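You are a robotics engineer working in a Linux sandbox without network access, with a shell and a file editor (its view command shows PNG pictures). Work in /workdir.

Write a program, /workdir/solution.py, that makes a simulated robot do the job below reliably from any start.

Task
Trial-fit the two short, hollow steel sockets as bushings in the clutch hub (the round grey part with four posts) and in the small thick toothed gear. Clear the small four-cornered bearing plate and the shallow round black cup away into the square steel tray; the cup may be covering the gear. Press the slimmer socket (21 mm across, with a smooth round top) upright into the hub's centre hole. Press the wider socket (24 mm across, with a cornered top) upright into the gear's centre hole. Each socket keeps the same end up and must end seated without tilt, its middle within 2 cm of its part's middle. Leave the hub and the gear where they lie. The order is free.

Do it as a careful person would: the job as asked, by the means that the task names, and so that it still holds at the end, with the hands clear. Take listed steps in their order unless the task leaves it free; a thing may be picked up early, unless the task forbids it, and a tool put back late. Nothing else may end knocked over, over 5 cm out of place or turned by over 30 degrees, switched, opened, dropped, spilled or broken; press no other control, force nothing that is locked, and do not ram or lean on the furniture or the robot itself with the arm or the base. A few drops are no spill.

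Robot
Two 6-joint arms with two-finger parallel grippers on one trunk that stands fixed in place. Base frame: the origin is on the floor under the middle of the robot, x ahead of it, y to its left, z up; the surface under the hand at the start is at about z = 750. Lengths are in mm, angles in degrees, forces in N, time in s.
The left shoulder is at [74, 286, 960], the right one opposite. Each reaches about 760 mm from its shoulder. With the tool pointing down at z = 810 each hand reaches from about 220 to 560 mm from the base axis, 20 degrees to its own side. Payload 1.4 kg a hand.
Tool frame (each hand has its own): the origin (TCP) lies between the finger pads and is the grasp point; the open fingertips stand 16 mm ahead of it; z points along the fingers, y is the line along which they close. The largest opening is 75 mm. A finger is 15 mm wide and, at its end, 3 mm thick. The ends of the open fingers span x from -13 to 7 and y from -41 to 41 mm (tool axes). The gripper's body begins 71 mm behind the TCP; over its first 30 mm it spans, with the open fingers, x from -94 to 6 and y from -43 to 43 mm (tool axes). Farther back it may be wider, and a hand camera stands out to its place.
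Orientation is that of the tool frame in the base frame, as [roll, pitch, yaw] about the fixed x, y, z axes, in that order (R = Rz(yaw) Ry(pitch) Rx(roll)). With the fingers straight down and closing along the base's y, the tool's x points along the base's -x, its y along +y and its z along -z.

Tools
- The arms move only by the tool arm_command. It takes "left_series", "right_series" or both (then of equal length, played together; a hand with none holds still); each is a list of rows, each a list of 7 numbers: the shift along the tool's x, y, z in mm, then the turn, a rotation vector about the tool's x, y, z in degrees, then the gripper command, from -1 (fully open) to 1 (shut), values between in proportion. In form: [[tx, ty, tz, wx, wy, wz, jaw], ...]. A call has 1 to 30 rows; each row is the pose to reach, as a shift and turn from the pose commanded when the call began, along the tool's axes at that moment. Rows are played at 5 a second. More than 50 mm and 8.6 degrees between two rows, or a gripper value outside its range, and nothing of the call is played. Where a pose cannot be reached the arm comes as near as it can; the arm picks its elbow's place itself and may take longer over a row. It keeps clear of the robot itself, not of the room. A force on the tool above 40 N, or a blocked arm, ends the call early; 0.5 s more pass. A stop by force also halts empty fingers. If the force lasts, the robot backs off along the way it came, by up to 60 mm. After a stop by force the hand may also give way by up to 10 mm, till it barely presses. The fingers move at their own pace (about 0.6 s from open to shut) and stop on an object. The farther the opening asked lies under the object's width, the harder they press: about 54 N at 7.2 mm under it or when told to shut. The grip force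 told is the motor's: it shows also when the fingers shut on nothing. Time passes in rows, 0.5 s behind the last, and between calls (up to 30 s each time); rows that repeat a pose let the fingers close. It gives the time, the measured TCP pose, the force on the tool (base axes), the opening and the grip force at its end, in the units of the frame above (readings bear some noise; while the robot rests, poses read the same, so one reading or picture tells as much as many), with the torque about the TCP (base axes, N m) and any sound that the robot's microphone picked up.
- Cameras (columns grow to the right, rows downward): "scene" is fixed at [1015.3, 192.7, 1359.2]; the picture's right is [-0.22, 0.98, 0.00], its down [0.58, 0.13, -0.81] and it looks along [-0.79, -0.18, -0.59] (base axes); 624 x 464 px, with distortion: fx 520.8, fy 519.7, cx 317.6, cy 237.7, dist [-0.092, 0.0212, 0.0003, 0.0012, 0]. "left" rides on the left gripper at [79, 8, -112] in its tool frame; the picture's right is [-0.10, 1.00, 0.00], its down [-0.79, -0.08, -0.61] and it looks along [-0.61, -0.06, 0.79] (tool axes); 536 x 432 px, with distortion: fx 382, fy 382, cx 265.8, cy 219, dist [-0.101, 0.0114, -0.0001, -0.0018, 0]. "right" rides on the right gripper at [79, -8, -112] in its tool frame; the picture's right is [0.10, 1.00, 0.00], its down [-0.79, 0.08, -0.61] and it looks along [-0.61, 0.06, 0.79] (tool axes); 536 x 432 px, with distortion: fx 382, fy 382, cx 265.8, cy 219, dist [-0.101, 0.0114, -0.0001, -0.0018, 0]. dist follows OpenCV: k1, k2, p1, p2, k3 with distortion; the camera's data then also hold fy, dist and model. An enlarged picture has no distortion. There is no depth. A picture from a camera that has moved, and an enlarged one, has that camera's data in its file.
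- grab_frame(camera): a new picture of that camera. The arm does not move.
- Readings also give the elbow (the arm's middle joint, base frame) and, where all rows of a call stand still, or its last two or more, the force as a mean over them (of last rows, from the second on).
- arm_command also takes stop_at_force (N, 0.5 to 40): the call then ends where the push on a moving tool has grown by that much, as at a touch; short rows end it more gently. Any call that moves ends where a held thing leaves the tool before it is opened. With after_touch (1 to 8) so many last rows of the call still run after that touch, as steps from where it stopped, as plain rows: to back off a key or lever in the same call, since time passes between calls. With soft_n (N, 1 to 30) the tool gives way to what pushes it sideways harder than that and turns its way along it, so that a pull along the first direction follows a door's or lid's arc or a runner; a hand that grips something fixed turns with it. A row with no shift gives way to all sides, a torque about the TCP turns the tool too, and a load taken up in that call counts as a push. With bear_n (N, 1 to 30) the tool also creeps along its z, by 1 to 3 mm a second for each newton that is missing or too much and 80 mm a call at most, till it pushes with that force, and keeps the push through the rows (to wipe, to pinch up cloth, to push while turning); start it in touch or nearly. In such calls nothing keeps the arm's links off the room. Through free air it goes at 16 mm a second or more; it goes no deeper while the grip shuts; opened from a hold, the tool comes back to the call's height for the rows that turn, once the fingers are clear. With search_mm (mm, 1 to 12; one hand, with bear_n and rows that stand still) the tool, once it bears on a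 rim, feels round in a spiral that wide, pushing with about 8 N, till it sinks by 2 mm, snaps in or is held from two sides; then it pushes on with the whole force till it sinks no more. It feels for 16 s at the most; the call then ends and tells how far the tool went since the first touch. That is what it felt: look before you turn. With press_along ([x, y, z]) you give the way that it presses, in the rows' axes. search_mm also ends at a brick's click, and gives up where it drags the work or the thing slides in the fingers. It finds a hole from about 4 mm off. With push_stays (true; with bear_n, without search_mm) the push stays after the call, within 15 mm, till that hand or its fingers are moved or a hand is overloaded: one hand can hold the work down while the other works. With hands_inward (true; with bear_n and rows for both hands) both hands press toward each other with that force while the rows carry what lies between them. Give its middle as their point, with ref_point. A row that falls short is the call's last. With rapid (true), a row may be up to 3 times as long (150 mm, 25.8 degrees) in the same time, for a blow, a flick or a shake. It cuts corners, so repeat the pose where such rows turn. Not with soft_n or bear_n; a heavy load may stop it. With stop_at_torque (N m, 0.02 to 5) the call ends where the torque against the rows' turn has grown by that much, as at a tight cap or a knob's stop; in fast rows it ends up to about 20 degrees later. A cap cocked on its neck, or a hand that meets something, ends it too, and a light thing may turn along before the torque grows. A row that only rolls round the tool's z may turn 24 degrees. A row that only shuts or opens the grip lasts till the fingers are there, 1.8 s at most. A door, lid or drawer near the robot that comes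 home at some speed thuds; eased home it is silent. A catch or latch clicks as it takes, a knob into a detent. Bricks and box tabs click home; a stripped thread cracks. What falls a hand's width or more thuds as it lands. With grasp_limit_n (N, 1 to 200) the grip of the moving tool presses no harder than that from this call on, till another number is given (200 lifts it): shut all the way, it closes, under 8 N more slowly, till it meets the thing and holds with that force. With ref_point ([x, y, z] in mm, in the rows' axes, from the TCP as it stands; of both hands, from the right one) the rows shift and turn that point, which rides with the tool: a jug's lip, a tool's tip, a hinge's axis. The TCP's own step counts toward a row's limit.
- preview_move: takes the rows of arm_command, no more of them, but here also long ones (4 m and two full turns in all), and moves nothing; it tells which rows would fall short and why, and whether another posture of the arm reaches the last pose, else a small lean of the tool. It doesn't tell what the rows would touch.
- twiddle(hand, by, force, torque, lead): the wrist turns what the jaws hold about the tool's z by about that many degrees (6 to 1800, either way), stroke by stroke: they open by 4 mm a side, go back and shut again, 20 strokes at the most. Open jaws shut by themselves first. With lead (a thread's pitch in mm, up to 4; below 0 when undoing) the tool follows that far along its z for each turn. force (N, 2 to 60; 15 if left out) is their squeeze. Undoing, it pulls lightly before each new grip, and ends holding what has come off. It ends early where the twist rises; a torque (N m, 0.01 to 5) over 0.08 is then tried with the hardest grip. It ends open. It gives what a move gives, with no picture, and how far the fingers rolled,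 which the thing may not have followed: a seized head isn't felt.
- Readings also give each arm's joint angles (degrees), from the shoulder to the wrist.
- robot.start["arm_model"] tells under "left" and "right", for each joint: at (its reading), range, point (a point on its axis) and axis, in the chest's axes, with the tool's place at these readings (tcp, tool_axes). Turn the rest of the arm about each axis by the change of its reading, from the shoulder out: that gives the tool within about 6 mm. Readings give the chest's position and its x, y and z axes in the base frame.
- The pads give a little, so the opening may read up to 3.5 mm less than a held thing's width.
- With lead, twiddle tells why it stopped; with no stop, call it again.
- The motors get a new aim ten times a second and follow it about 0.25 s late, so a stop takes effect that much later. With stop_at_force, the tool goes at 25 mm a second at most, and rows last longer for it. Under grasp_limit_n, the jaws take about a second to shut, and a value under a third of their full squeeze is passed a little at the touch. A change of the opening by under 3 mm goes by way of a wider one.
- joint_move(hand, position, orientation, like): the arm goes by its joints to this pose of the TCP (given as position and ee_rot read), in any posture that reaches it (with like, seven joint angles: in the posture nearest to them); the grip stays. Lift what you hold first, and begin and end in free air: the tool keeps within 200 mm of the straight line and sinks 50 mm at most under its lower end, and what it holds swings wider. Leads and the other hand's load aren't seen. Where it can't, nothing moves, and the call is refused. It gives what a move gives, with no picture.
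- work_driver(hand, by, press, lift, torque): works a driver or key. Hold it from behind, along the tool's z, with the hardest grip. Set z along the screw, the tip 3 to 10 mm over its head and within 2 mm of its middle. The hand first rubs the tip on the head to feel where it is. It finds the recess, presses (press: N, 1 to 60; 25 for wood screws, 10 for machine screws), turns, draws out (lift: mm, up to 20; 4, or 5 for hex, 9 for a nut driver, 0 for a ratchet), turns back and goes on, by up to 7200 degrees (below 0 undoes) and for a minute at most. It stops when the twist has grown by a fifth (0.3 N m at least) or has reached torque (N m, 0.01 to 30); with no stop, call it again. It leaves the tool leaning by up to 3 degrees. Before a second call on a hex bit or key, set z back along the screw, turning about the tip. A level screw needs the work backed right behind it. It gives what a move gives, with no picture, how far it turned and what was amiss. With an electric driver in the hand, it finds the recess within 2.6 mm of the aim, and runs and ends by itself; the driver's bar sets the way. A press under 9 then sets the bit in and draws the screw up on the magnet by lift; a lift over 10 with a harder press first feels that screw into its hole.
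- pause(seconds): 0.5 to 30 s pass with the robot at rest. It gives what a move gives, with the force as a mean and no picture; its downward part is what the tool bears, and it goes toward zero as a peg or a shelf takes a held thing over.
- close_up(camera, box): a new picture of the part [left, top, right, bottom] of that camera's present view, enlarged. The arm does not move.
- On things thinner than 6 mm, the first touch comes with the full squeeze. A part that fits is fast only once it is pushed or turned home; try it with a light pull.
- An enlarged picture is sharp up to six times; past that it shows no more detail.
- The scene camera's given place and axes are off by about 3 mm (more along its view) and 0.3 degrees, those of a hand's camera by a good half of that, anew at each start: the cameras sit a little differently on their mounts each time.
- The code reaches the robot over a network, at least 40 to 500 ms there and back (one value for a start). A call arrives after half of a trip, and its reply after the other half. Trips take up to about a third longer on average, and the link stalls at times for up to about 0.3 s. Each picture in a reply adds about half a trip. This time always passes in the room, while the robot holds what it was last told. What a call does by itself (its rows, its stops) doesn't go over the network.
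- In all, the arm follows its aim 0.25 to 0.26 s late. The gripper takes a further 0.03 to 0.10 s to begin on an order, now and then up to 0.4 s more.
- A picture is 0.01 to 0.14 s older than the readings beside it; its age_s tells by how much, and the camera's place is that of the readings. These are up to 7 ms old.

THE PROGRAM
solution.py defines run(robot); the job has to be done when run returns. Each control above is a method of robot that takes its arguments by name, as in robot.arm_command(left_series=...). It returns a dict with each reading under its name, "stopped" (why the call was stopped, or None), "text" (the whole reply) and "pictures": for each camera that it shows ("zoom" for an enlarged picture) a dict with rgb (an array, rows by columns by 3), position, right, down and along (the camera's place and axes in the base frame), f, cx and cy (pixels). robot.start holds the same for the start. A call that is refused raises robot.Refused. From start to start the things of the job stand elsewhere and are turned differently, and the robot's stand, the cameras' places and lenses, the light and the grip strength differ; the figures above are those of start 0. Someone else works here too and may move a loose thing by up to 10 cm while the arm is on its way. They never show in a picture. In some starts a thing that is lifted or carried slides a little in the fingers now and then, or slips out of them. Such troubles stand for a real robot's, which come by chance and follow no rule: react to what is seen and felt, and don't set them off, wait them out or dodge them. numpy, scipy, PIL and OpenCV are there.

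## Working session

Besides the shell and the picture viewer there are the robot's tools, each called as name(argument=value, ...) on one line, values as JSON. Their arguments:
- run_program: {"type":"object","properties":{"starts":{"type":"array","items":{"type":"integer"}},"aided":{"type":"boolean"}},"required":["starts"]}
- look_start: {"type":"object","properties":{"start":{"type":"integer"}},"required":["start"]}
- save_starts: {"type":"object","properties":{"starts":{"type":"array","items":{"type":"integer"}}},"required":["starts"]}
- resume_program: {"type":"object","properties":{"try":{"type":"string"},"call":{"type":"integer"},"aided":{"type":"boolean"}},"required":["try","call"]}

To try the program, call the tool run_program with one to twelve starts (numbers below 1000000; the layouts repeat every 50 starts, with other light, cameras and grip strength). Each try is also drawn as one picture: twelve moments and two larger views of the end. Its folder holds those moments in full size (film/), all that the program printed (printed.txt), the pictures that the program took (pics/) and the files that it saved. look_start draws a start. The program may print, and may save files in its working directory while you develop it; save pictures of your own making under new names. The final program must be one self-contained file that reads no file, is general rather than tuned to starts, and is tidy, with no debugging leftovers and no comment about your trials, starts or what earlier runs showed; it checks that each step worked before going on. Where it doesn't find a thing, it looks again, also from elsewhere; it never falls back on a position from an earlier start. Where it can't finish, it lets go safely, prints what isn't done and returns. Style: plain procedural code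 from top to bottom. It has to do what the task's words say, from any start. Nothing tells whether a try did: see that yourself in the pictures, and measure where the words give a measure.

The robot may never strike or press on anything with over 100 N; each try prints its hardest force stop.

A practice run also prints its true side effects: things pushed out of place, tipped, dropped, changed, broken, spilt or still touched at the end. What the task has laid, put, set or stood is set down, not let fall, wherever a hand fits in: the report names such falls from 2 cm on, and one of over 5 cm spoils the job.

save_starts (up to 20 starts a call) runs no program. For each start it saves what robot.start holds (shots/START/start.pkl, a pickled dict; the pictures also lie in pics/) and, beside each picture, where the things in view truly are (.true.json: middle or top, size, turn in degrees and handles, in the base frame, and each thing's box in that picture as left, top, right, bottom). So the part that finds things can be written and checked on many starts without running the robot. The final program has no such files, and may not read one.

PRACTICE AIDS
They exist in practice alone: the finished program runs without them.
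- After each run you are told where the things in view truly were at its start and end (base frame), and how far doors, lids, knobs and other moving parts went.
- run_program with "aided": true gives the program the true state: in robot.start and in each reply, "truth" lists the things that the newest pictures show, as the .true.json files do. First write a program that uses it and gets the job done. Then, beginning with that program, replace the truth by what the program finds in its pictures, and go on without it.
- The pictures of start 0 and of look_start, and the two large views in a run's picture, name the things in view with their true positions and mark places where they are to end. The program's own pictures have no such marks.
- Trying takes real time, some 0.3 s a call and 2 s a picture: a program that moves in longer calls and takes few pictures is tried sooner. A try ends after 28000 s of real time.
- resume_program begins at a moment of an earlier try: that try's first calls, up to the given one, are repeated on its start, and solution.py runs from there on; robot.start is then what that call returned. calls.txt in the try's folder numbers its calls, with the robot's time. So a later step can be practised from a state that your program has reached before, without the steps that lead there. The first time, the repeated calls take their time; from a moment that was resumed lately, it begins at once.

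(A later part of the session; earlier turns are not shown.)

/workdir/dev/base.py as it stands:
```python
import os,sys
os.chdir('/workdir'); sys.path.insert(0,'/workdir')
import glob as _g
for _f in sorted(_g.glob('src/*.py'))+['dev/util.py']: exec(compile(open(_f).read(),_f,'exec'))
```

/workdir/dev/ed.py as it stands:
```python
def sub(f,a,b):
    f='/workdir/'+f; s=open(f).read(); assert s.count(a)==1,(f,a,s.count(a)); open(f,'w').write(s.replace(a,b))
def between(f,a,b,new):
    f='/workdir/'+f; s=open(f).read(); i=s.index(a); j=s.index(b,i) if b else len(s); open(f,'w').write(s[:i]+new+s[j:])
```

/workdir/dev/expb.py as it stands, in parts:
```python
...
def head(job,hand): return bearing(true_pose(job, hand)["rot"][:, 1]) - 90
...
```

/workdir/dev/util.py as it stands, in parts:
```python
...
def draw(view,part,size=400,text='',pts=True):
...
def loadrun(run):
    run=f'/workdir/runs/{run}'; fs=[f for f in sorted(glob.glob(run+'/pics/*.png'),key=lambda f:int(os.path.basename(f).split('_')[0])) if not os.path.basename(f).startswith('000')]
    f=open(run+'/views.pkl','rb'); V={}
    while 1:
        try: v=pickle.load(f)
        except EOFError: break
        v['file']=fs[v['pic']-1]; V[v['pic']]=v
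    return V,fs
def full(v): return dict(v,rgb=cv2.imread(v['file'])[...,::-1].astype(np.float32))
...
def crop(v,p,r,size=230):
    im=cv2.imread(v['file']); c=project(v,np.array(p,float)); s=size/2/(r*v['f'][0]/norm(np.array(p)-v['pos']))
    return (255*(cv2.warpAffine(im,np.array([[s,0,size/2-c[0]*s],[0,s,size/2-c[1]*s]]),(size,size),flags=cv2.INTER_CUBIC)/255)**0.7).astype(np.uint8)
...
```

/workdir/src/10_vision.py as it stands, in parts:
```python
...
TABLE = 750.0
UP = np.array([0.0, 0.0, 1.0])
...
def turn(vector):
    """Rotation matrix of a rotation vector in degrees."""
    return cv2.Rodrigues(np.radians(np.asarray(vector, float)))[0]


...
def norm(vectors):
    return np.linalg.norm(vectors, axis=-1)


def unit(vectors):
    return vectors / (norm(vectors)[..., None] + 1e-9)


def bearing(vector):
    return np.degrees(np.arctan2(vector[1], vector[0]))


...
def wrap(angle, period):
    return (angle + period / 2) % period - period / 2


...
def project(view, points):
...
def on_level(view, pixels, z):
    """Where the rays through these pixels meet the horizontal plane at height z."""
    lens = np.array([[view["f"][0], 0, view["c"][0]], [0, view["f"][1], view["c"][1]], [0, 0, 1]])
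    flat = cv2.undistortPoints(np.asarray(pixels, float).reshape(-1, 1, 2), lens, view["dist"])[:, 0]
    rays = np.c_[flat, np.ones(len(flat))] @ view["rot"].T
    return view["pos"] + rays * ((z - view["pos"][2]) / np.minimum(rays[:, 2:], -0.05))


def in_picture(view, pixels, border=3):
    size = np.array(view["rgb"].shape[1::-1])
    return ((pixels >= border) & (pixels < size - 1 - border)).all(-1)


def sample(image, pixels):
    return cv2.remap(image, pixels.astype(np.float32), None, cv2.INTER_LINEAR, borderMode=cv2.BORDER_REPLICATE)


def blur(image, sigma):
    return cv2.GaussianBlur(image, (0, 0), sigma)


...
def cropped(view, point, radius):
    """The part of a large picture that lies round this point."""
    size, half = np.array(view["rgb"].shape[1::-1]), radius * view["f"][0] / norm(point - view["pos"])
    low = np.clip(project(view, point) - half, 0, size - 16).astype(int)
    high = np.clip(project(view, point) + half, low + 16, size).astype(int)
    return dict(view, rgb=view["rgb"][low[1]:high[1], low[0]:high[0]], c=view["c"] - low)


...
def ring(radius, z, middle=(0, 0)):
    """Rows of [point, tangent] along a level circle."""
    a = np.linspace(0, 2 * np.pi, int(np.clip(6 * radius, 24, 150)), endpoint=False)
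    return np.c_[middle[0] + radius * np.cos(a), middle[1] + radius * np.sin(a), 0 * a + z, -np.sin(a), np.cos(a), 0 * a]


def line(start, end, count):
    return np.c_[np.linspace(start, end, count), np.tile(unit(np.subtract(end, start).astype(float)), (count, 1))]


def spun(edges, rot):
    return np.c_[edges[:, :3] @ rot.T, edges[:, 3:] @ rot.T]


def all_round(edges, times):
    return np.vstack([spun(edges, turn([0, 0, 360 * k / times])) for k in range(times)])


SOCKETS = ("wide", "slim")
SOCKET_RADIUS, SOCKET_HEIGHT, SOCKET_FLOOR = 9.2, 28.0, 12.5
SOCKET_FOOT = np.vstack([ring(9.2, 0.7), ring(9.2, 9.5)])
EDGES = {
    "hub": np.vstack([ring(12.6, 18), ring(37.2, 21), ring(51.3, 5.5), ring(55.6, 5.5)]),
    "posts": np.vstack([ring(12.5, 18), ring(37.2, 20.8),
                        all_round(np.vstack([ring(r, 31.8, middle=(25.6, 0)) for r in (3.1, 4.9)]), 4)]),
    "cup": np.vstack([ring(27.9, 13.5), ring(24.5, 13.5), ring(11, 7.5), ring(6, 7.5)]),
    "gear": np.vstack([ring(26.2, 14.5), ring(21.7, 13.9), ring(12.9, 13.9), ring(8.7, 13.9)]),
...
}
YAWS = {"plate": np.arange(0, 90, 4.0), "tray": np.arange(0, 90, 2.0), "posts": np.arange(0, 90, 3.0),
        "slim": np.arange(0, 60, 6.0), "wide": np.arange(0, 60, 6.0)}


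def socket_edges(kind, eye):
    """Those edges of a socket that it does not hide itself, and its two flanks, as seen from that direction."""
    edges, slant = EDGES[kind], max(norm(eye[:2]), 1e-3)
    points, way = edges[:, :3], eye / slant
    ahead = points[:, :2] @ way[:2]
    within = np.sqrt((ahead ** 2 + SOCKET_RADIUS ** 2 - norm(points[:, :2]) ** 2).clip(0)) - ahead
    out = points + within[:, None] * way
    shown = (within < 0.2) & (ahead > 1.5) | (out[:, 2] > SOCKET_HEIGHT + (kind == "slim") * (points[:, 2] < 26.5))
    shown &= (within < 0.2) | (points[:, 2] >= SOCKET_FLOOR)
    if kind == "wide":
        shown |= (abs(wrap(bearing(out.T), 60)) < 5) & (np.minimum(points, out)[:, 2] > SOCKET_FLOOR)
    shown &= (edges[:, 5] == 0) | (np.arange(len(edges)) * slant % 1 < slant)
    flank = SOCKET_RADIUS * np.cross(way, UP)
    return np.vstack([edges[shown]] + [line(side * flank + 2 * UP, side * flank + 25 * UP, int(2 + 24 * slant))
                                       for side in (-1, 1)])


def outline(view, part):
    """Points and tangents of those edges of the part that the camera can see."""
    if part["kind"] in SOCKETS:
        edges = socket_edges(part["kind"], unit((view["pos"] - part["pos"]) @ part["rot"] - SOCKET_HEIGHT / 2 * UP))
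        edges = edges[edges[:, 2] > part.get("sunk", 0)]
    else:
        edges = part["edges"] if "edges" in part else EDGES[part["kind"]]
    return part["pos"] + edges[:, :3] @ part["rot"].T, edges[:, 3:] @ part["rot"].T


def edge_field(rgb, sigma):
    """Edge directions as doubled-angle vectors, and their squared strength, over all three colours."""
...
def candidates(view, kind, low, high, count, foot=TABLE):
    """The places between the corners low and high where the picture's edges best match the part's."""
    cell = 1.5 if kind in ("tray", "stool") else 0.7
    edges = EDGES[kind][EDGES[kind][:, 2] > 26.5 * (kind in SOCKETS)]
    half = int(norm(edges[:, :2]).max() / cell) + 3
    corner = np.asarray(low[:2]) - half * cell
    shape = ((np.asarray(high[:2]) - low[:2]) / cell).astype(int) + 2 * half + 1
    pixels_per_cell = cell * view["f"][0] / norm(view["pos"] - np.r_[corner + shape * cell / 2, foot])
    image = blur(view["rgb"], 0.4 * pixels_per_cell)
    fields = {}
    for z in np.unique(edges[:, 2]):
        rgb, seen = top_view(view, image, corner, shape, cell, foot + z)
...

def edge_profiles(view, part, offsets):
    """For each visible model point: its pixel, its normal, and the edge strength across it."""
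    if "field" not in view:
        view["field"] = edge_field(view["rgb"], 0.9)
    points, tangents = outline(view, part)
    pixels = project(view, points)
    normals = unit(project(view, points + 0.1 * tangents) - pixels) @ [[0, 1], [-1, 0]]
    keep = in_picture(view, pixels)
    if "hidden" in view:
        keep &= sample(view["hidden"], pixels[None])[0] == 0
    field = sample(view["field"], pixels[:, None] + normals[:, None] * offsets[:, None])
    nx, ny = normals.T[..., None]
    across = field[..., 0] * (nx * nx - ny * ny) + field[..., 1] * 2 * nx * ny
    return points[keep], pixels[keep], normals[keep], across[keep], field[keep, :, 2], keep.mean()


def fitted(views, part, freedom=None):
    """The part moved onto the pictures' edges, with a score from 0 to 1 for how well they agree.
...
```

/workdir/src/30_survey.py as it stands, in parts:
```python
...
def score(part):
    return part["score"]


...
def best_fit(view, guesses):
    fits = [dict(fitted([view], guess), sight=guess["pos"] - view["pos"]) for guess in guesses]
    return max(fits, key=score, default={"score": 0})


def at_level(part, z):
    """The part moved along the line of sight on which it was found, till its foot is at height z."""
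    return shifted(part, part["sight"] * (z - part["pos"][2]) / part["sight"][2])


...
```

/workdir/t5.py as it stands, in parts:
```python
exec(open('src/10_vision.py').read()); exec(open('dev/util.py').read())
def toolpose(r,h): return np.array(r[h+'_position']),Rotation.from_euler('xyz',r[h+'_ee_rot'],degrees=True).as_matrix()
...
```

```bash
cd /workdir && cat > dev/d1.py <<'EOF'
exec(open('/workdir/dev/base.py').read())
rows={n:[] for n in SOCKETS}
for s in (10,15,17,24):
    V,fs=loadrun(f'032_start{s}')
    for n in SOCKETS:
        ims=[]
        for k,v in V.items():
            t=v['tag'].split()
            if t[0]=='zoom' and t[3] in('topple','_run') and v['truth'][n]['tilt']>80:
                c=np.array(v['truth'][n]['centre']); w=full(v)
                if in_picture(w,project(w,c),60): ims.append(crop(v,c,27,260))
        while len(ims)<6: ims.insert(-1,np.zeros((260,260,3),np.uint8))
        rows[n].append(np.hstack(ims[:6]))
print(v['truth']['wide'],v['truth']['slim'])
for n in SOCKETS: cv2.imwrite(f'v/ly_{n}.png',np.vstack(rows[n]))
EOF
python dev/d1.py
```

```text
{'name': 'socket', 'centre': [417.0, -326.0, 760.0], 'size': [24.0, 21.0, 28.0], 'yaw': 180.0, 'tilt': 90, 'foot_top_z': [745.0, 776.0]} {'name': 'socket', 'centre': [334.0, -13.0, 759.0], 'size': [21.0, 18.0, 28.0], 'yaw': -116.0, 'tilt': 90, 'foot_top_z': [745.0, 772.0]}
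```

View /workdir/v/ly_wide.png

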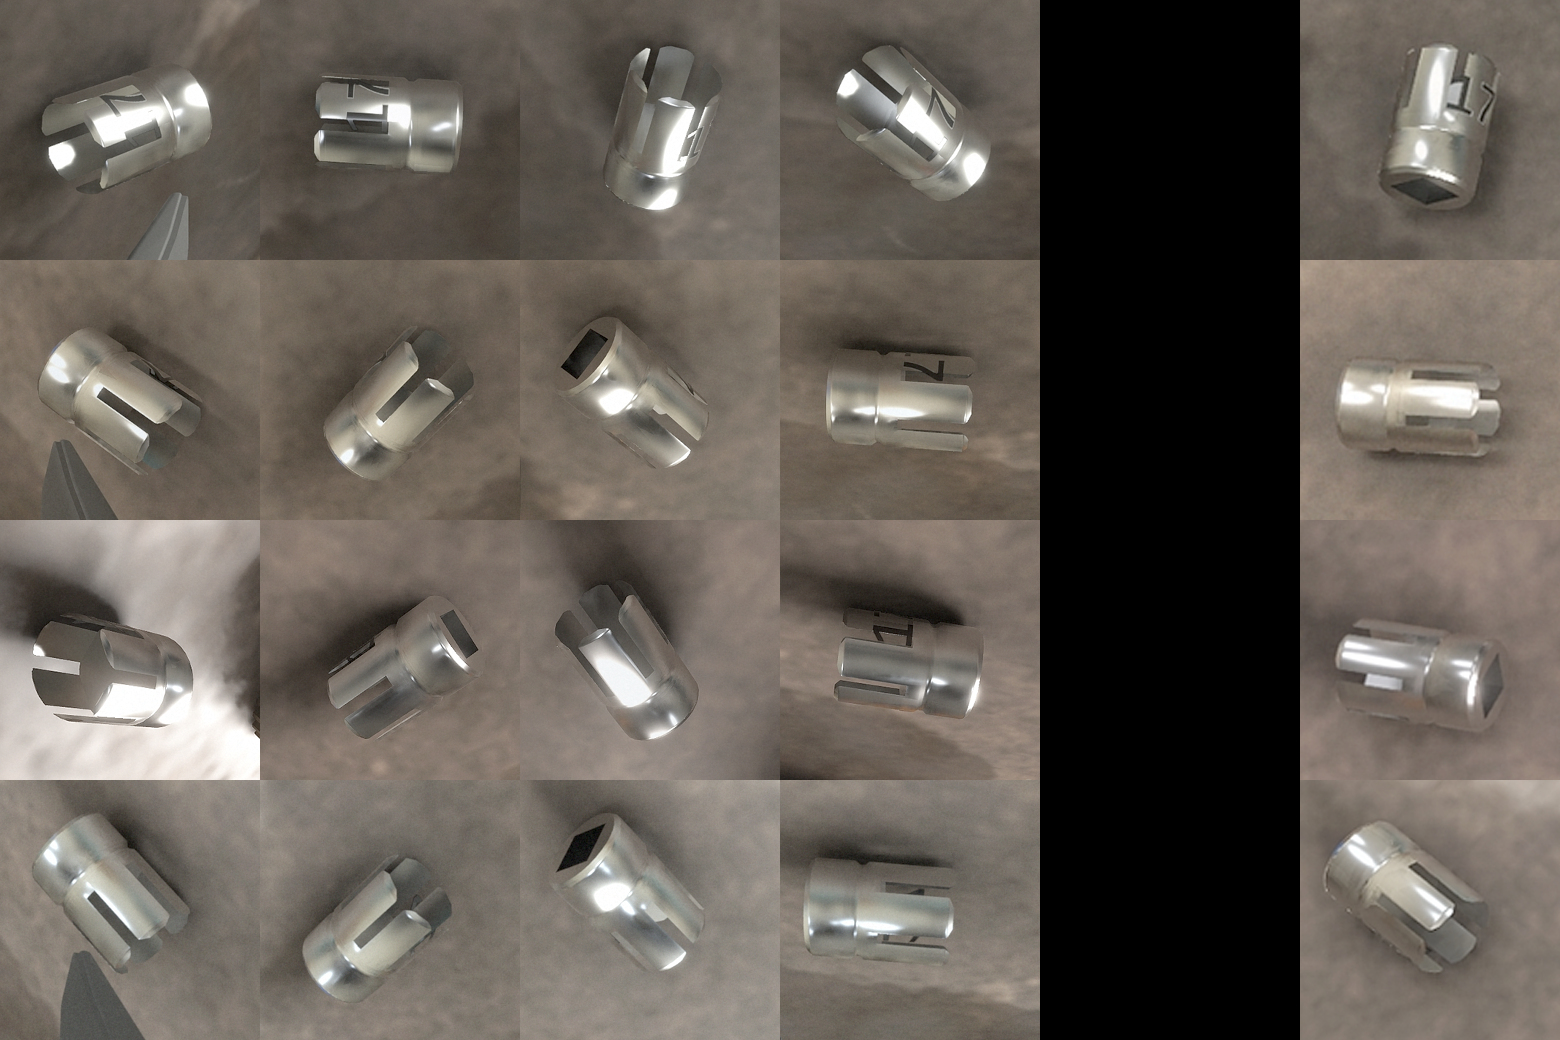

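View /workdir/v/ly_slim.png

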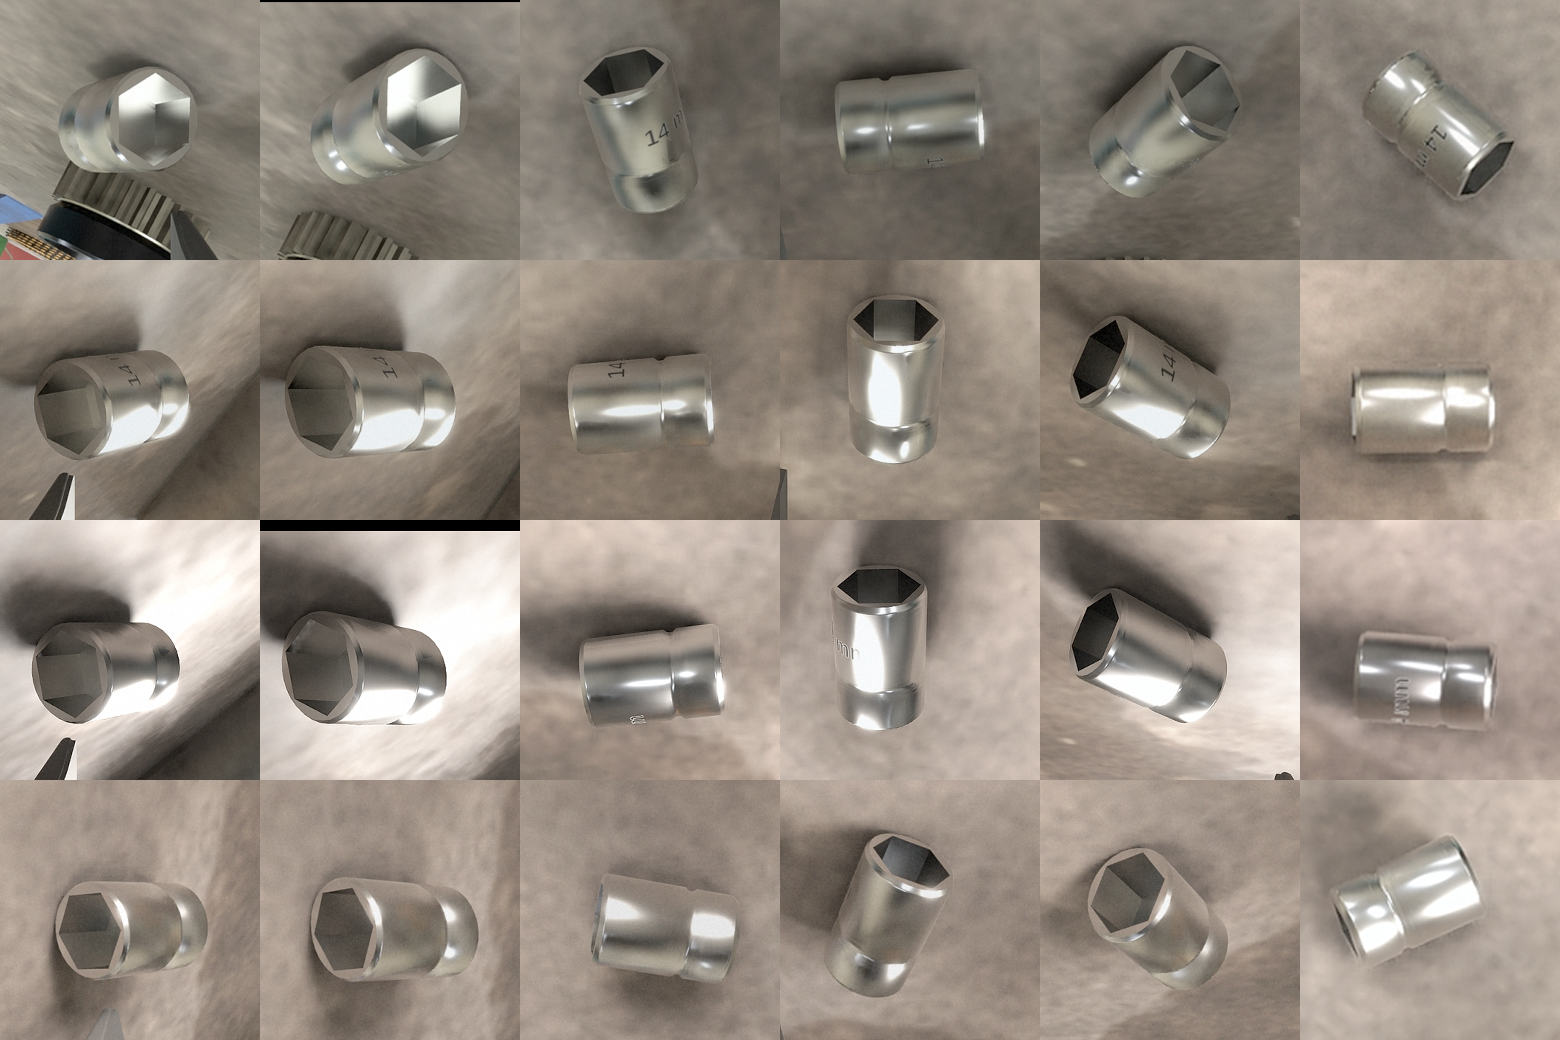

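```bash
cd /workdir && cat > /tmp/e11.py <<'EOF'
exec(open('/workdir/dev/ed.py').read())
sub('src/10_vision.py','''SOCKET_FOOT = np.vstack([ring(9.2, 0.7), ring(9.2, 9.5)])''','''SOCKET_FOOT = np.vstack([ring(9.2, 0.7), ring(9.2, 9.5), all_round(line([4.8, -4, 0], [4.8, 4, 0], 10), 4)])
FLATS = {"slim": 18.0, "wide": 21.0}''')
sub('src/10_vision.py','''    if kind == "wide":
        shown |=''','''    shown |= (points[:, 2] < 1) & (out[:, 2] < -0.5)
    if kind == "wide":
        shown |=''')
sub('src/10_vision.py','''YAWS = {"plate": np.arange(0, 90, 4.0), "tray": np.arange(0, 90, 2.0), "posts": np.arange(0, 90, 3.0),
        "slim": np.arange(0, 60, 6.0), "wide": np.arange(0, 60, 6.0)}
''','''YAWS = {"plate": range(0, 90, 4), "tray": range(0, 90, 2), "posts": range(0, 90, 3),
        "slim": range(0, 60, 6), "wide": range(0, 60, 6)}


def middle_of(socket):
    return socket["pos"] + SOCKET_HEIGHT / 2 * socket["rot"][:, 2]


def tilt_of(socket):
    return np.degrees(np.arccos(np.clip(socket["rot"][2, 2], -1, 1)))


def posed(kind, middle, yaw, tilt, roll):
    rot = turn([0, 0, yaw]) @ turn([0, tilt, 0]) @ turn([0, 0, roll])
    return {"kind": kind, "pos": middle - SOCKET_HEIGHT / 2 * rot[:, 2], "rot": rot}


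def postures(kind, spot):
    """The ways in which a socket can rest on this spot: upright, on its side and on its head."""
    high, low = spot + SOCKET_HEIGHT / 2 * UP, spot + FLATS[kind] / 2 * UP
    return [[posed(kind, high, yaw, 0, 0) for yaw in YAWS[kind]],
            [posed(kind, low, yaw, 90, roll) for yaw in range(0, 360, 8) for roll in (30, 90, 150)],
            [posed(kind, high, yaw, 180, 0) for yaw in range(0, 180, 6)]]
''')
sub('src/10_vision.py','''def edge_profiles(''','''def overlaid(view, sockets, reach):
    """Each of these guesses at a socket, shifted on its level to where its outline best meets the picture's edges."""
    cell, half, middle = 0.6, 32, middle_of(sockets[0])
    step, span = cell * view["f"][0] / norm(middle - view["pos"]), int(reach / cell)
    view = cropped(view, middle, reach + 24)
    centre = project(view, middle)
    pixels = centre + step * (np.dstack(np.indices([2 * (half + span) + 1] * 2)[::-1]) - half - span)
    field = edge_field(sample(blur(view["rgb"], 0.4 * step), pixels), 0.5)
    field = blur(field[..., :2] * in_picture(view, pixels)[..., None] / (field[..., 2:] + 0.03 ** 2), 0.7)
    windows = np.lib.stride_tricks.sliding_window_view(field, [2 * span + 1] * 2, (0, 1))
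    found = []
    for socket in sockets:
        points, tangents = outline(view, socket)
        pixels = project(view, points)
        tx, ty = unit(project(view, points + 0.1 * tangents) - pixels).T
        columns, rows = (np.round((pixels - centre) / step).astype(int).clip(-half, half) + half).T
        match = np.tensordot(np.float32([ty * ty - tx * tx, -2 * tx * ty]).T, windows[rows, columns], 2)
        _, best, _, place = cv2.minMaxLoc(match / len(points))
        shift = on_level(view, centre + step * np.subtract(place, span), middle[2])[0] - middle
        found.append(dict(socket, pos=socket["pos"] + shift, score=best))
    return found


def edge_profiles(''')
sub('src/10_vision.py','''    edges = EDGES[kind][EDGES[kind][:, 2] > 26.5 * (kind in SOCKETS)]''','''    edges = EDGES[kind]''')
sub('src/30_survey.py','''def at_level(''','''def resting_fit(view, name, spot):
    """The socket as it best fits the view when resting near this spot."""
    guesses = [guess for group in postures(name, spot) for guess in sorted(overlaid(view, group, 12), key=score)[-3:]]
    return best_fit(view, guesses)


def at_level(''')
EOF
python /tmp/e11.py; cat > dev/d2.py <<'EOF'
exec(open('/workdir/dev/base.py').read())
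ims=[]
for s in (10,15,17,24,29):
    V,fs=loadrun(f'032_start{s}')
    for n in SOCKETS:
        for k,v in V.items():
            t=v['tag'].split()
            if t[0]=='zoom' and t[3] in('topple','_run') and v['truth'][n]['tilt']>80:
                c=np.array(v['truth'][n]['centre']); w=full(v); c[2]=TABLE
                if not in_picture(w,project(w,c),60): continue
                t0=time.time(); R={}
                for kind in (n,SOCKETS[1-SOCKETS.index(n)]):
                    R[kind]=[best_fit(w,sorted(overlaid(w,g,12),key=score)[-3:]) for g in postures(kind,c)]
                f=R[n][1]; rev=best_fit(w,sorted([g for g in overlaid(w,postures(n,c)[1],12) if g['rot'][:,2]@f['rot'][:,2]<0],key=score)[-3:])
                print(s,n,t[1][:1],' '.join('%.2f'%score(x) for kk in R for x in R[kk]),'rev %.2f'%score(rev),middle_of(f)[:2].round(1),round(bearing(f['rot'][:,2])),'el',round(np.degrees(np.arcsin(unit(w['pos']-c)[2]))))
                if unit(w['pos']-c)@f['rot'][:,2]<-0.3: ims.append(draw(w,f,300))
print(time.time()-t0); cv2.imwrite('v/t.png',np.hstack(ims[:5]))
EOF
python dev/d2.py
```

```text
10 wide r 0.25 0.72 0.25 0.30 0.63 0.33 rev 0.58 [ 451.4 -324.3] -142 el 36
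10 wide r 0.25 0.68 0.40 0.33 0.59 0.40 rev 0.58 [ 451.3 -324.1] -142 el 58
10 wide r 0.38 0.74 0.43 0.37 0.64 0.25 rev 0.56 [ 451.3 -324. ] -142 el 55
10 wide r 0.23 0.75 0.21 0.25 0.63 0.36 rev 0.60 [ 451.2 -324.1] -142 el 36
10 wide l 0.25 0.43 0.38 0.31 0.56 0.10 rev 0.51 [ 530.4 -553.7] -27 el 6
10 wide s 0.37 0.65 0.37 0.31 0.62 0.34 rev 0.48 [ 451.2 -324.1] -142 el 59
10 slim l 0.49 0.82 0.59 0.46 0.60 0.49 rev 0.76 [356.  -54.5] 89 el 18
10 slim l 0.23 0.76 0.31 0.22 0.53 0.32 rev 0.72 [356.1 -54.4] 88 el 27
10 slim l 0.37 0.80 0.37 0.32 0.59 0.32 rev 0.66 [356.1 -55. ] 88 el 58
10 slim l 0.28 0.43 0.44 0.26 0.49 0.32 rev 0.55 [356.  -55.5] -92 el 55
10 slim l 0.31 0.76 0.37 0.19 0.52 0.29 rev 0.67 [356.  -54.7] 88 el 34
10 slim s 0.31 0.62 0.39 0.34 0.55 0.42 rev 0.52 [356.1 -54.5] 89 el 69
15 wide r 0.25 0.78 0.31 0.26 0.56 0.27 rev 0.54 [ 439.3 -321.3] 93 el 53
15 wide r 0.32 0.71 0.35 0.32 0.55 0.34 rev 0.44 [ 439.5 -321.6] 93 el 57
15 wide r 0.28 0.42 0.38 0.29 0.46 0.33 rev 0.41 [ 439.7 -331.6] 94 el 54
15 wide r 0.17 0.63 0.32 0.30 0.49 0.37 rev 0.52 [ 439.3 -321.5] 94 el 35
15 wide s 0.41 0.60 0.32 0.32 0.48 0.32 rev 0.44 [ 439.5 -321.5] 93 el 71
15 slim r 0.36 0.80 0.39 0.22 0.64 0.35 rev 0.78 [373.6  10.3] -83 el 21
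15 slim r 0.25 0.84 0.28 0.24 0.60 0.29 rev 0.78 [373.4  10.2] -82 el 30
15 slim r 0.33 0.40 0.37 0.26 0.38 0.21 rev 0.47 [383.2   5. ] 0 el 57
15 slim r 0.45 0.82 0.29 0.48 0.67 0.23 rev 0.35 [373.5  10.4] -82 el 55
15 slim r 0.30 0.83 0.35 0.22 0.53 0.34 rev 0.67 [373.3  10.4] -82 el 34
15 slim s 0.35 0.52 0.45 0.36 0.60 0.50 rev 0.55 [371.3   5.8] 7 el 76
17 wide r 0.29 0.78 0.32 0.26 0.65 0.30 rev 0.68 [ 440.5 -213.8] -81 el 35
17 wide r 0.28 0.68 0.28 0.34 0.63 0.35 rev 0.39 [ 440.5 -214.1] -81 el 57
17 wide r 0.41 0.73 0.37 0.39 0.32 0.41 rev 0.51 [ 440.1 -213.3] -81 el 60
17 wide r 0.24 0.46 0.24 0.28 0.43 0.38 rev 0.75 [ 432.1 -223.8] 101 el 32
17 wide s 0.35 0.63 0.34 0.36 0.58 0.31 rev 0.43 [ 440.2 -213.4] -81 el 65
17 slim r 0.46 0.82 0.37 0.26 0.60 0.37 rev 0.73 [360.3  44.6] -76 el 20
17 slim r 0.26 0.83 0.31 0.31 0.61 0.30 rev 0.76 [360.3  44.1] -76 el 29
17 slim r 0.31 0.69 0.33 0.29 0.50 0.30 rev 0.63 [360.4  43.8] -77 el 57
17 slim r 0.43 0.81 0.36 0.51 0.62 0.27 rev 0.67 [360.   44.2] -76 el 60
17 slim r 0.30 0.84 0.37 0.26 0.53 0.33 rev 0.70 [360.2  44.3] -76 el 31
17 slim s 0.31 0.47 0.39 0.32 0.50 0.43 rev 0.46 [355.4  37.3] -166 el 73
24 wide r 0.21 0.66 0.22 0.26 0.53 0.33 rev 0.31 [ 417.7 -331.6] 90 el 45
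24 wide r 0.33 0.74 0.36 0.33 0.53 0.36 rev 0.51 [ 418.  -331.8] 89 el 55
24 wide r 0.32 0.64 0.33 0.34 0.38 0.37 rev 0.46 [ 417.8 -331.8] 90 el 57
24 wide r 0.18 0.56 0.27 0.36 0.41 0.33 rev 0.44 [ 417.5 -332.3] 87 el 33
24 wide s 0.45 0.70 0.41 0.42 0.55 0.41 rev 0.47 [ 417.9 -331.5] 89 el 62
24 slim l 0.27 0.90 0.30 0.26 0.66 0.29 rev 0.80 [335.2 -18.3] 153 el 37
24 slim l 0.37 0.89 0.32 0.26 0.63 0.35 rev 0.79 [335.2 -18.3] 153 el 44
24 slim l 0.38 0.73 0.43 0.37 0.57 0.45 rev 0.47 [335.4 -18.3] 154 el 57
24 slim l 0.40 0.83 0.29 0.35 0.63 0.35 rev 0.75 [335.5 -18.1] 153 el 57
24 slim l 0.31 0.89 0.34 0.23 0.61 0.29 rev 0.78 [335.3 -18.1] 153 el 32
24 slim s 0.40 0.60 0.42 0.32 0.54 0.48 rev 0.50 [336.4 -15.4] 153 el 73
29 slim l 0.29 0.84 0.36 0.29 0.62 0.25 rev 0.52 [400.7  38.2] 65 el 22
29 slim l 0.22 0.85 0.37 0.26 0.63 0.27 rev 0.74 [399.9  38.9] 68 el 29
29 slim l 0.34 0.83 0.42 0.34 0.60 0.28 rev 0.55 [399.8  38.6] 68 el 56
29 slim l 0.26 0.63 0.25 0.20 0.61 0.30 rev 0.51 [400.1  38.8] 68 el 58
29 slim l 0.23 0.75 0.32 0.22 0.65 0.21 rev 0.66 [399.8  38.8] 68 el 32
29 slim s 0.39 0.44 0.42 0.34 0.56 0.46 rev 0.48 [388.4  48.6] -22 el 77
0.6379649639129639
```

View /workdir/v/t.png

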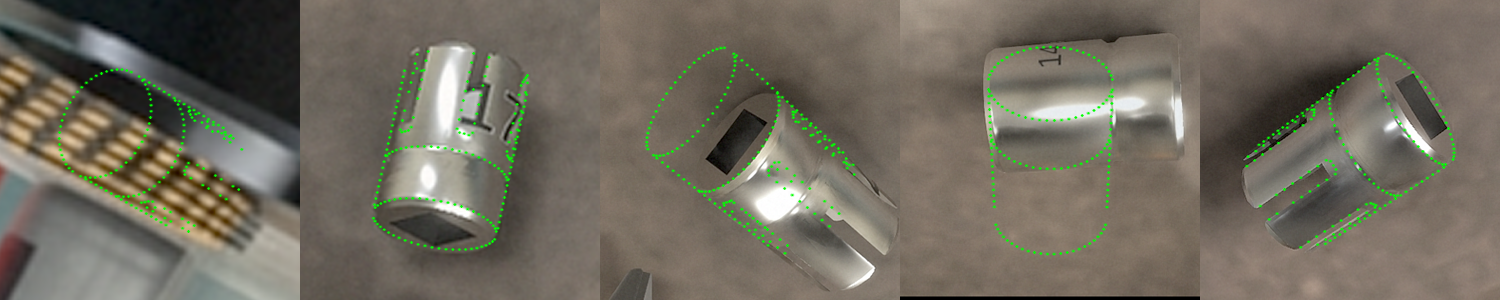

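```bash
cd /workdir && cat > dev/d3.py <<'EOF'
exec(open('/workdir/dev/base.py').read())
GT={(10,'wide'):(451.3,-324.1,-142),(10,'slim'):(356.1,-54.6,88),(15,'wide'):(439.4,-321.5,93),(15,'slim'):(373.5,10.3,-82),(17,'wide'):(440.3,-213.7,-81),(17,'slim'):(360.2,44.2,-76),(24,'wide'):(417.8,-331.7,89.5),(24,'slim'):(335.3,-18.2,153),(29,'slim'):(399.9,38.8,68)}
D=[]
for (s,n),g in GT.items():
    V,fs=loadrun(f'032_start{s}'); W=[]
    for k,v in V.items():
        t=v['tag'].split(); c=np.r_[g[:2],TABLE]
        if t[0]=='zoom' and t[3] in('topple','_run') and v['truth'][n]['tilt']>80:
            w=full(v)
            if in_picture(w,project(w,c),60) and unit(w['pos']-c)[2]>0.2: W.append(w)
    D.append((s,n,g,W))
if __name__=='__main__':
  ims=[]
  for s,n,g,W in D:
    c=np.r_[g[:2],TABLE+FLATS[n]/2]
    F=[fitted(W,fitted(W,posed(n,c,g[2],90,r),[1,1,1,3,3,3]),[1,1,1,3,3,3]) for r in range(0,180,15)]; f=max(F,key=score)
    print(s,n,middle_of(f),Rotation.from_matrix(f['rot']).as_euler('ZYZ',degrees=True),np.array([score(x) for x in F]))
    for w in W:
        e=unit(w['pos']-c)@f['rot'][:,2]
        if e<0.12: ims.append(draw(w,dict(f,sunk=-1),300))
  cv2.imwrite('v/t.png',np.vstack([np.hstack(ims[i:i+5]) for i in (0,5,10)]))
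EOF
python dev/d3.py
```

```text
10 wide [ 451.2  -324.17  760.49] [-142.45   89.15   29.78] [0.59 0.61 0.7  0.64 0.59 0.61 0.7  0.64 0.58 0.61 0.7  0.64]
10 slim [356.03 -54.71 758.85] [ 88.25  89.76 -28.7 ] [0.71 0.71 0.71 0.71 0.71 0.71 0.71 0.71 0.71 0.71 0.71 0.71]
15 wide [ 439.5  -321.49  760.25] [93.67 89.21 89.9 ] [0.53 0.6  0.67 0.59 0.53 0.6  0.67 0.59 0.53 0.6  0.67 0.59]
15 slim [373.52  10.38 758.94] [-82.48  89.98  90.01] [0.71 0.73 0.73 0.73 0.72 0.74 0.74 0.74 0.72 0.73 0.73 0.73]
17 wide [ 440.29 -213.34  760.44] [-81.11  89.33 150.47] [0.57 0.6  0.7  0.62 0.57 0.59 0.7  0.62 0.56 0.59 0.7  0.62]
17 slim [360.25  44.14 759.04] [-76.49  89.99  29.85] [0.72 0.75 0.75 0.75 0.74 0.74 0.74 0.74 0.74 0.74 0.74 0.74]
24 wide [ 417.89 -331.62  760.39] [89.49 89.93 90.19] [0.55 0.58 0.67 0.59 0.56 0.59 0.67 0.58 0.55 0.59 0.67 0.58]
24 slim [335.24 -18.12 759.03] [153.34  89.77  89.98] [0.71 0.8  0.8  0.8  0.74 0.8  0.8  0.8  0.71 0.8  0.8  0.8 ]
29 slim [399.92  38.74 759.01] [ 68.11  90.02 149.47] [0.69 0.69 0.69 0.69 0.69 0.69 0.69 0.69 0.69 0.69 0.69 0.69]
```

View /workdir/v/t.png

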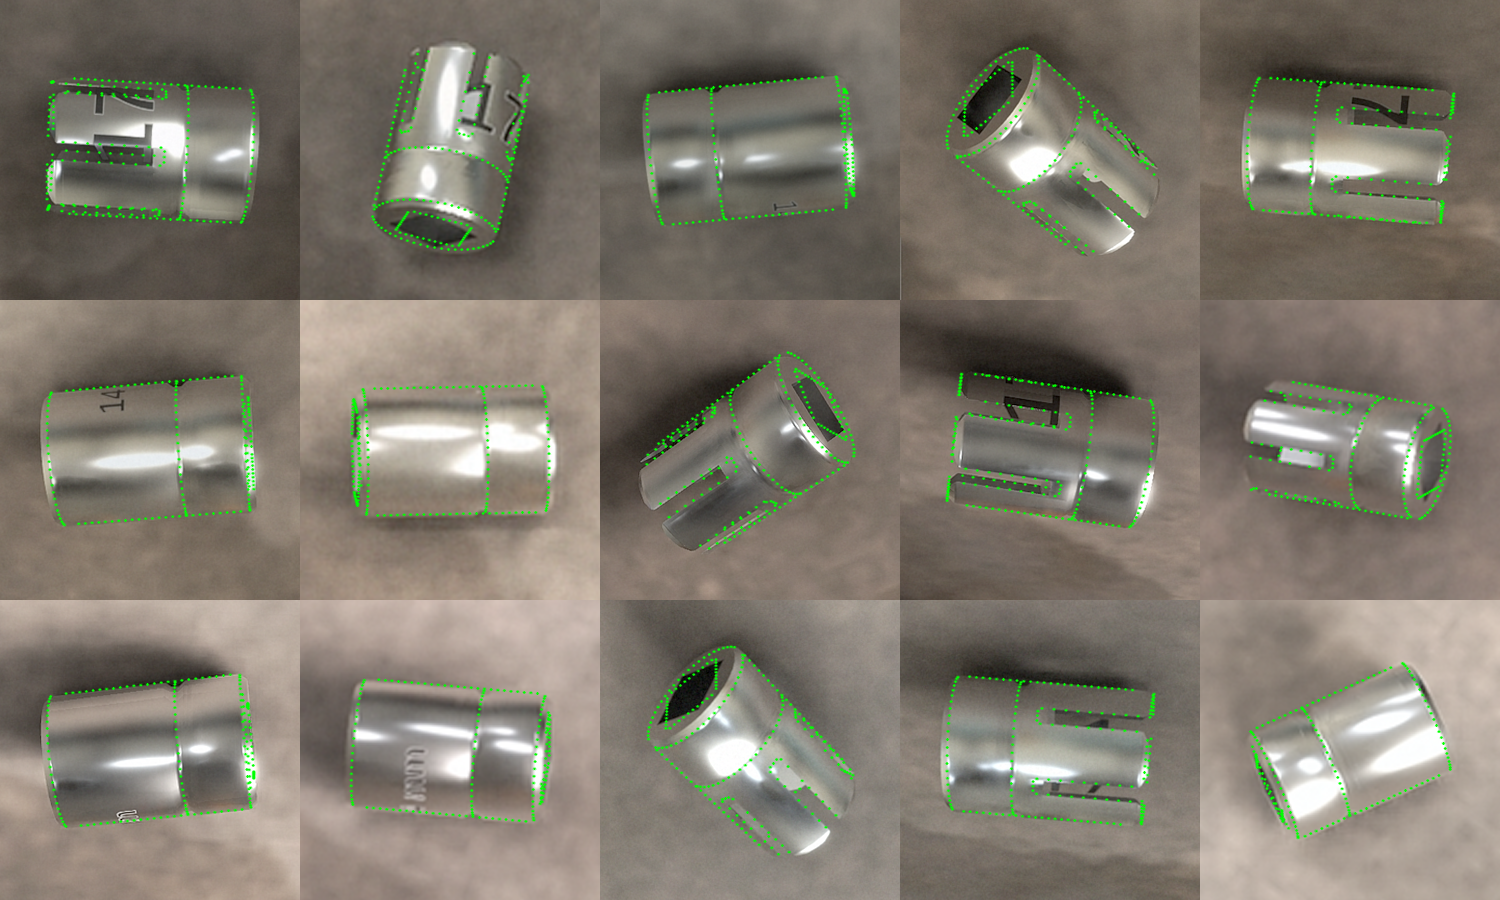

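```bash
cd /workdir && cat > /tmp/e12.py <<'EOF'
exec(open('/workdir/dev/ed.py').read())
sub('src/10_vision.py','all_round(line([4.8, -4, 0], [4.8, 4, 0], 10), 4)','all_round(line([6.2, 0.6, 0.1], [0.6, 6.2, 0.1], 10), 4)')
between('src/10_vision.py','def socket_edges(','def outline(','''def socket_edges(socket, eye):
    """The edges of a socket that show from that direction: those it does not hide itself, and its flanks.

    On its side it also shows streaks of light along its length."""
    kind = socket["kind"]
    edges, slant = EDGES[kind], max(norm(eye[:2]), 1e-3)
    points, way = edges[:, :3], eye / slant
    z, ahead = points[:, 2], points[:, :2] @ way[:2]
    within = np.sqrt((ahead ** 2 + SOCKET_RADIUS ** 2 - norm(points[:, :2]) ** 2).clip(0)) - ahead
    out = points + within[:, None] * way
    shown = (within < 0.2 + (z == SOCKET_HEIGHT) * (kind == "wide")) & (ahead > 1.5)
    shown |= (z >= SOCKET_FLOOR) & (out[:, 2] > SOCKET_HEIGHT + (kind == "slim") * (z < 26.5)) & (eye[2] > 0.12)
    shown |= (z < 1) & (eye[2] < -0.12)
    if kind == "wide":
        shown |= (abs(wrap(bearing(out.T), 60)) < 5) & (np.minimum(z, out[:, 2]) > SOCKET_FLOOR)
    shown &= (0.618 * np.arange(len(edges)) % 1) ** 2 < 1 - (edges[:, 3:] @ eye) ** 2
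    flank = line([SOCKET_RADIUS, 0, 2], [SOCKET_RADIUS, 0, 25], int(2 + 24 * slant))
    sides = (-90, 90) + (-45, -15, 15, 45) * bool(abs(tilt_of(socket) - 90) < 45)
    return np.vstack([edges[shown]] + [spun(flank, turn([0, 0, bearing(eye) + side])) for side in sides])


''')
sub('src/10_vision.py','''socket_edges(part["kind"], unit((view["pos"] - part["pos"]) @ part["rot"] - SOCKET_HEIGHT / 2 * UP))''','''socket_edges(part, unit(view["pos"] - middle_of(part)) @ part["rot"])''')
EOF
python /tmp/e12.py; cat > dev/d4.py <<'EOF'
__name__='x'; exec(open('/workdir/dev/d3.py').read())
bad=0; M=[]
for s,n,g,W in D:
    for w in W:
        c=np.r_[g[0]+3,g[1]-4,TABLE]; F=[]
        for kind in SOCKETS:
            for grp in postures(kind,c):
                O=overlaid(w,grp,12); F+=[fitted([w],max(O[i:i+15],key=score)) for i in range(0,len(O),15)]
        def cls(f):
            if abs(tilt_of(f)-90)>5 or norm(middle_of(f)[:2]-g[:2])>3 or abs(wrap(bearing(f['rot'][:,2])-g[2],180))>10: return 3
            return 2 if abs(wrap(bearing(f['rot'][:,2])-g[2],360))>90 else int(f['kind']!=n)
        S=np.array([max([score(f) for f in F if cls(f)==k],default=0) for k in range(4)]); M.append(np.r_[S[0],S[0]-S[1:],'scene' in w['tag']])
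        if (S[0]-S[1:]).min()<0.04: print(s,n,w['tag'].split()[1],S,'along %.2f'%(unit(w['pos']-c)@turn([0,0,g[2]])[:,0]))
M=np.array(M)
for k in (0,1): print(np.percentile(M[M[:,4]==k,:4],[0,50],0))
EOF
time python dev/d4.py
```

```text
10 wide right [0.63 0.59 0.53 0.48] along 0.02
10 wide scene [0.64 0.61 0.56 0.42] along -0.40
10 slim left [0.   0.   0.   0.56] along 0.04
15 wide right [0.   0.52 0.42 0.61] along 0.08
15 slim right [0.59 0.57 0.   0.52] along -0.11
15 slim scene [0.65 0.67 0.58 0.41] along 0.08
17 wide right [0.65 0.61 0.54 0.4 ] along -0.38
17 wide right [0.71 0.68 0.56 0.52] along 0.06
17 wide scene [0.62 0.61 0.52 0.43] along -0.37
24 wide right [0.   0.54 0.52 0.58] along 0.08
29 slim left [0.62 0.61 0.55 0.52] along -0.29
29 slim scene [0.   0.   0.66 0.67] along 0.02
[[ 0.   -0.54 -0.52 -0.61]
 [ 0.65  0.13  0.15  0.18]]
[[ 0.   -0.02 -0.66 -0.67]
 [ 0.64  0.04  0.08  0.21]]
real	0m32.706s
user	1m3.990s
sys	0m0.195s
```

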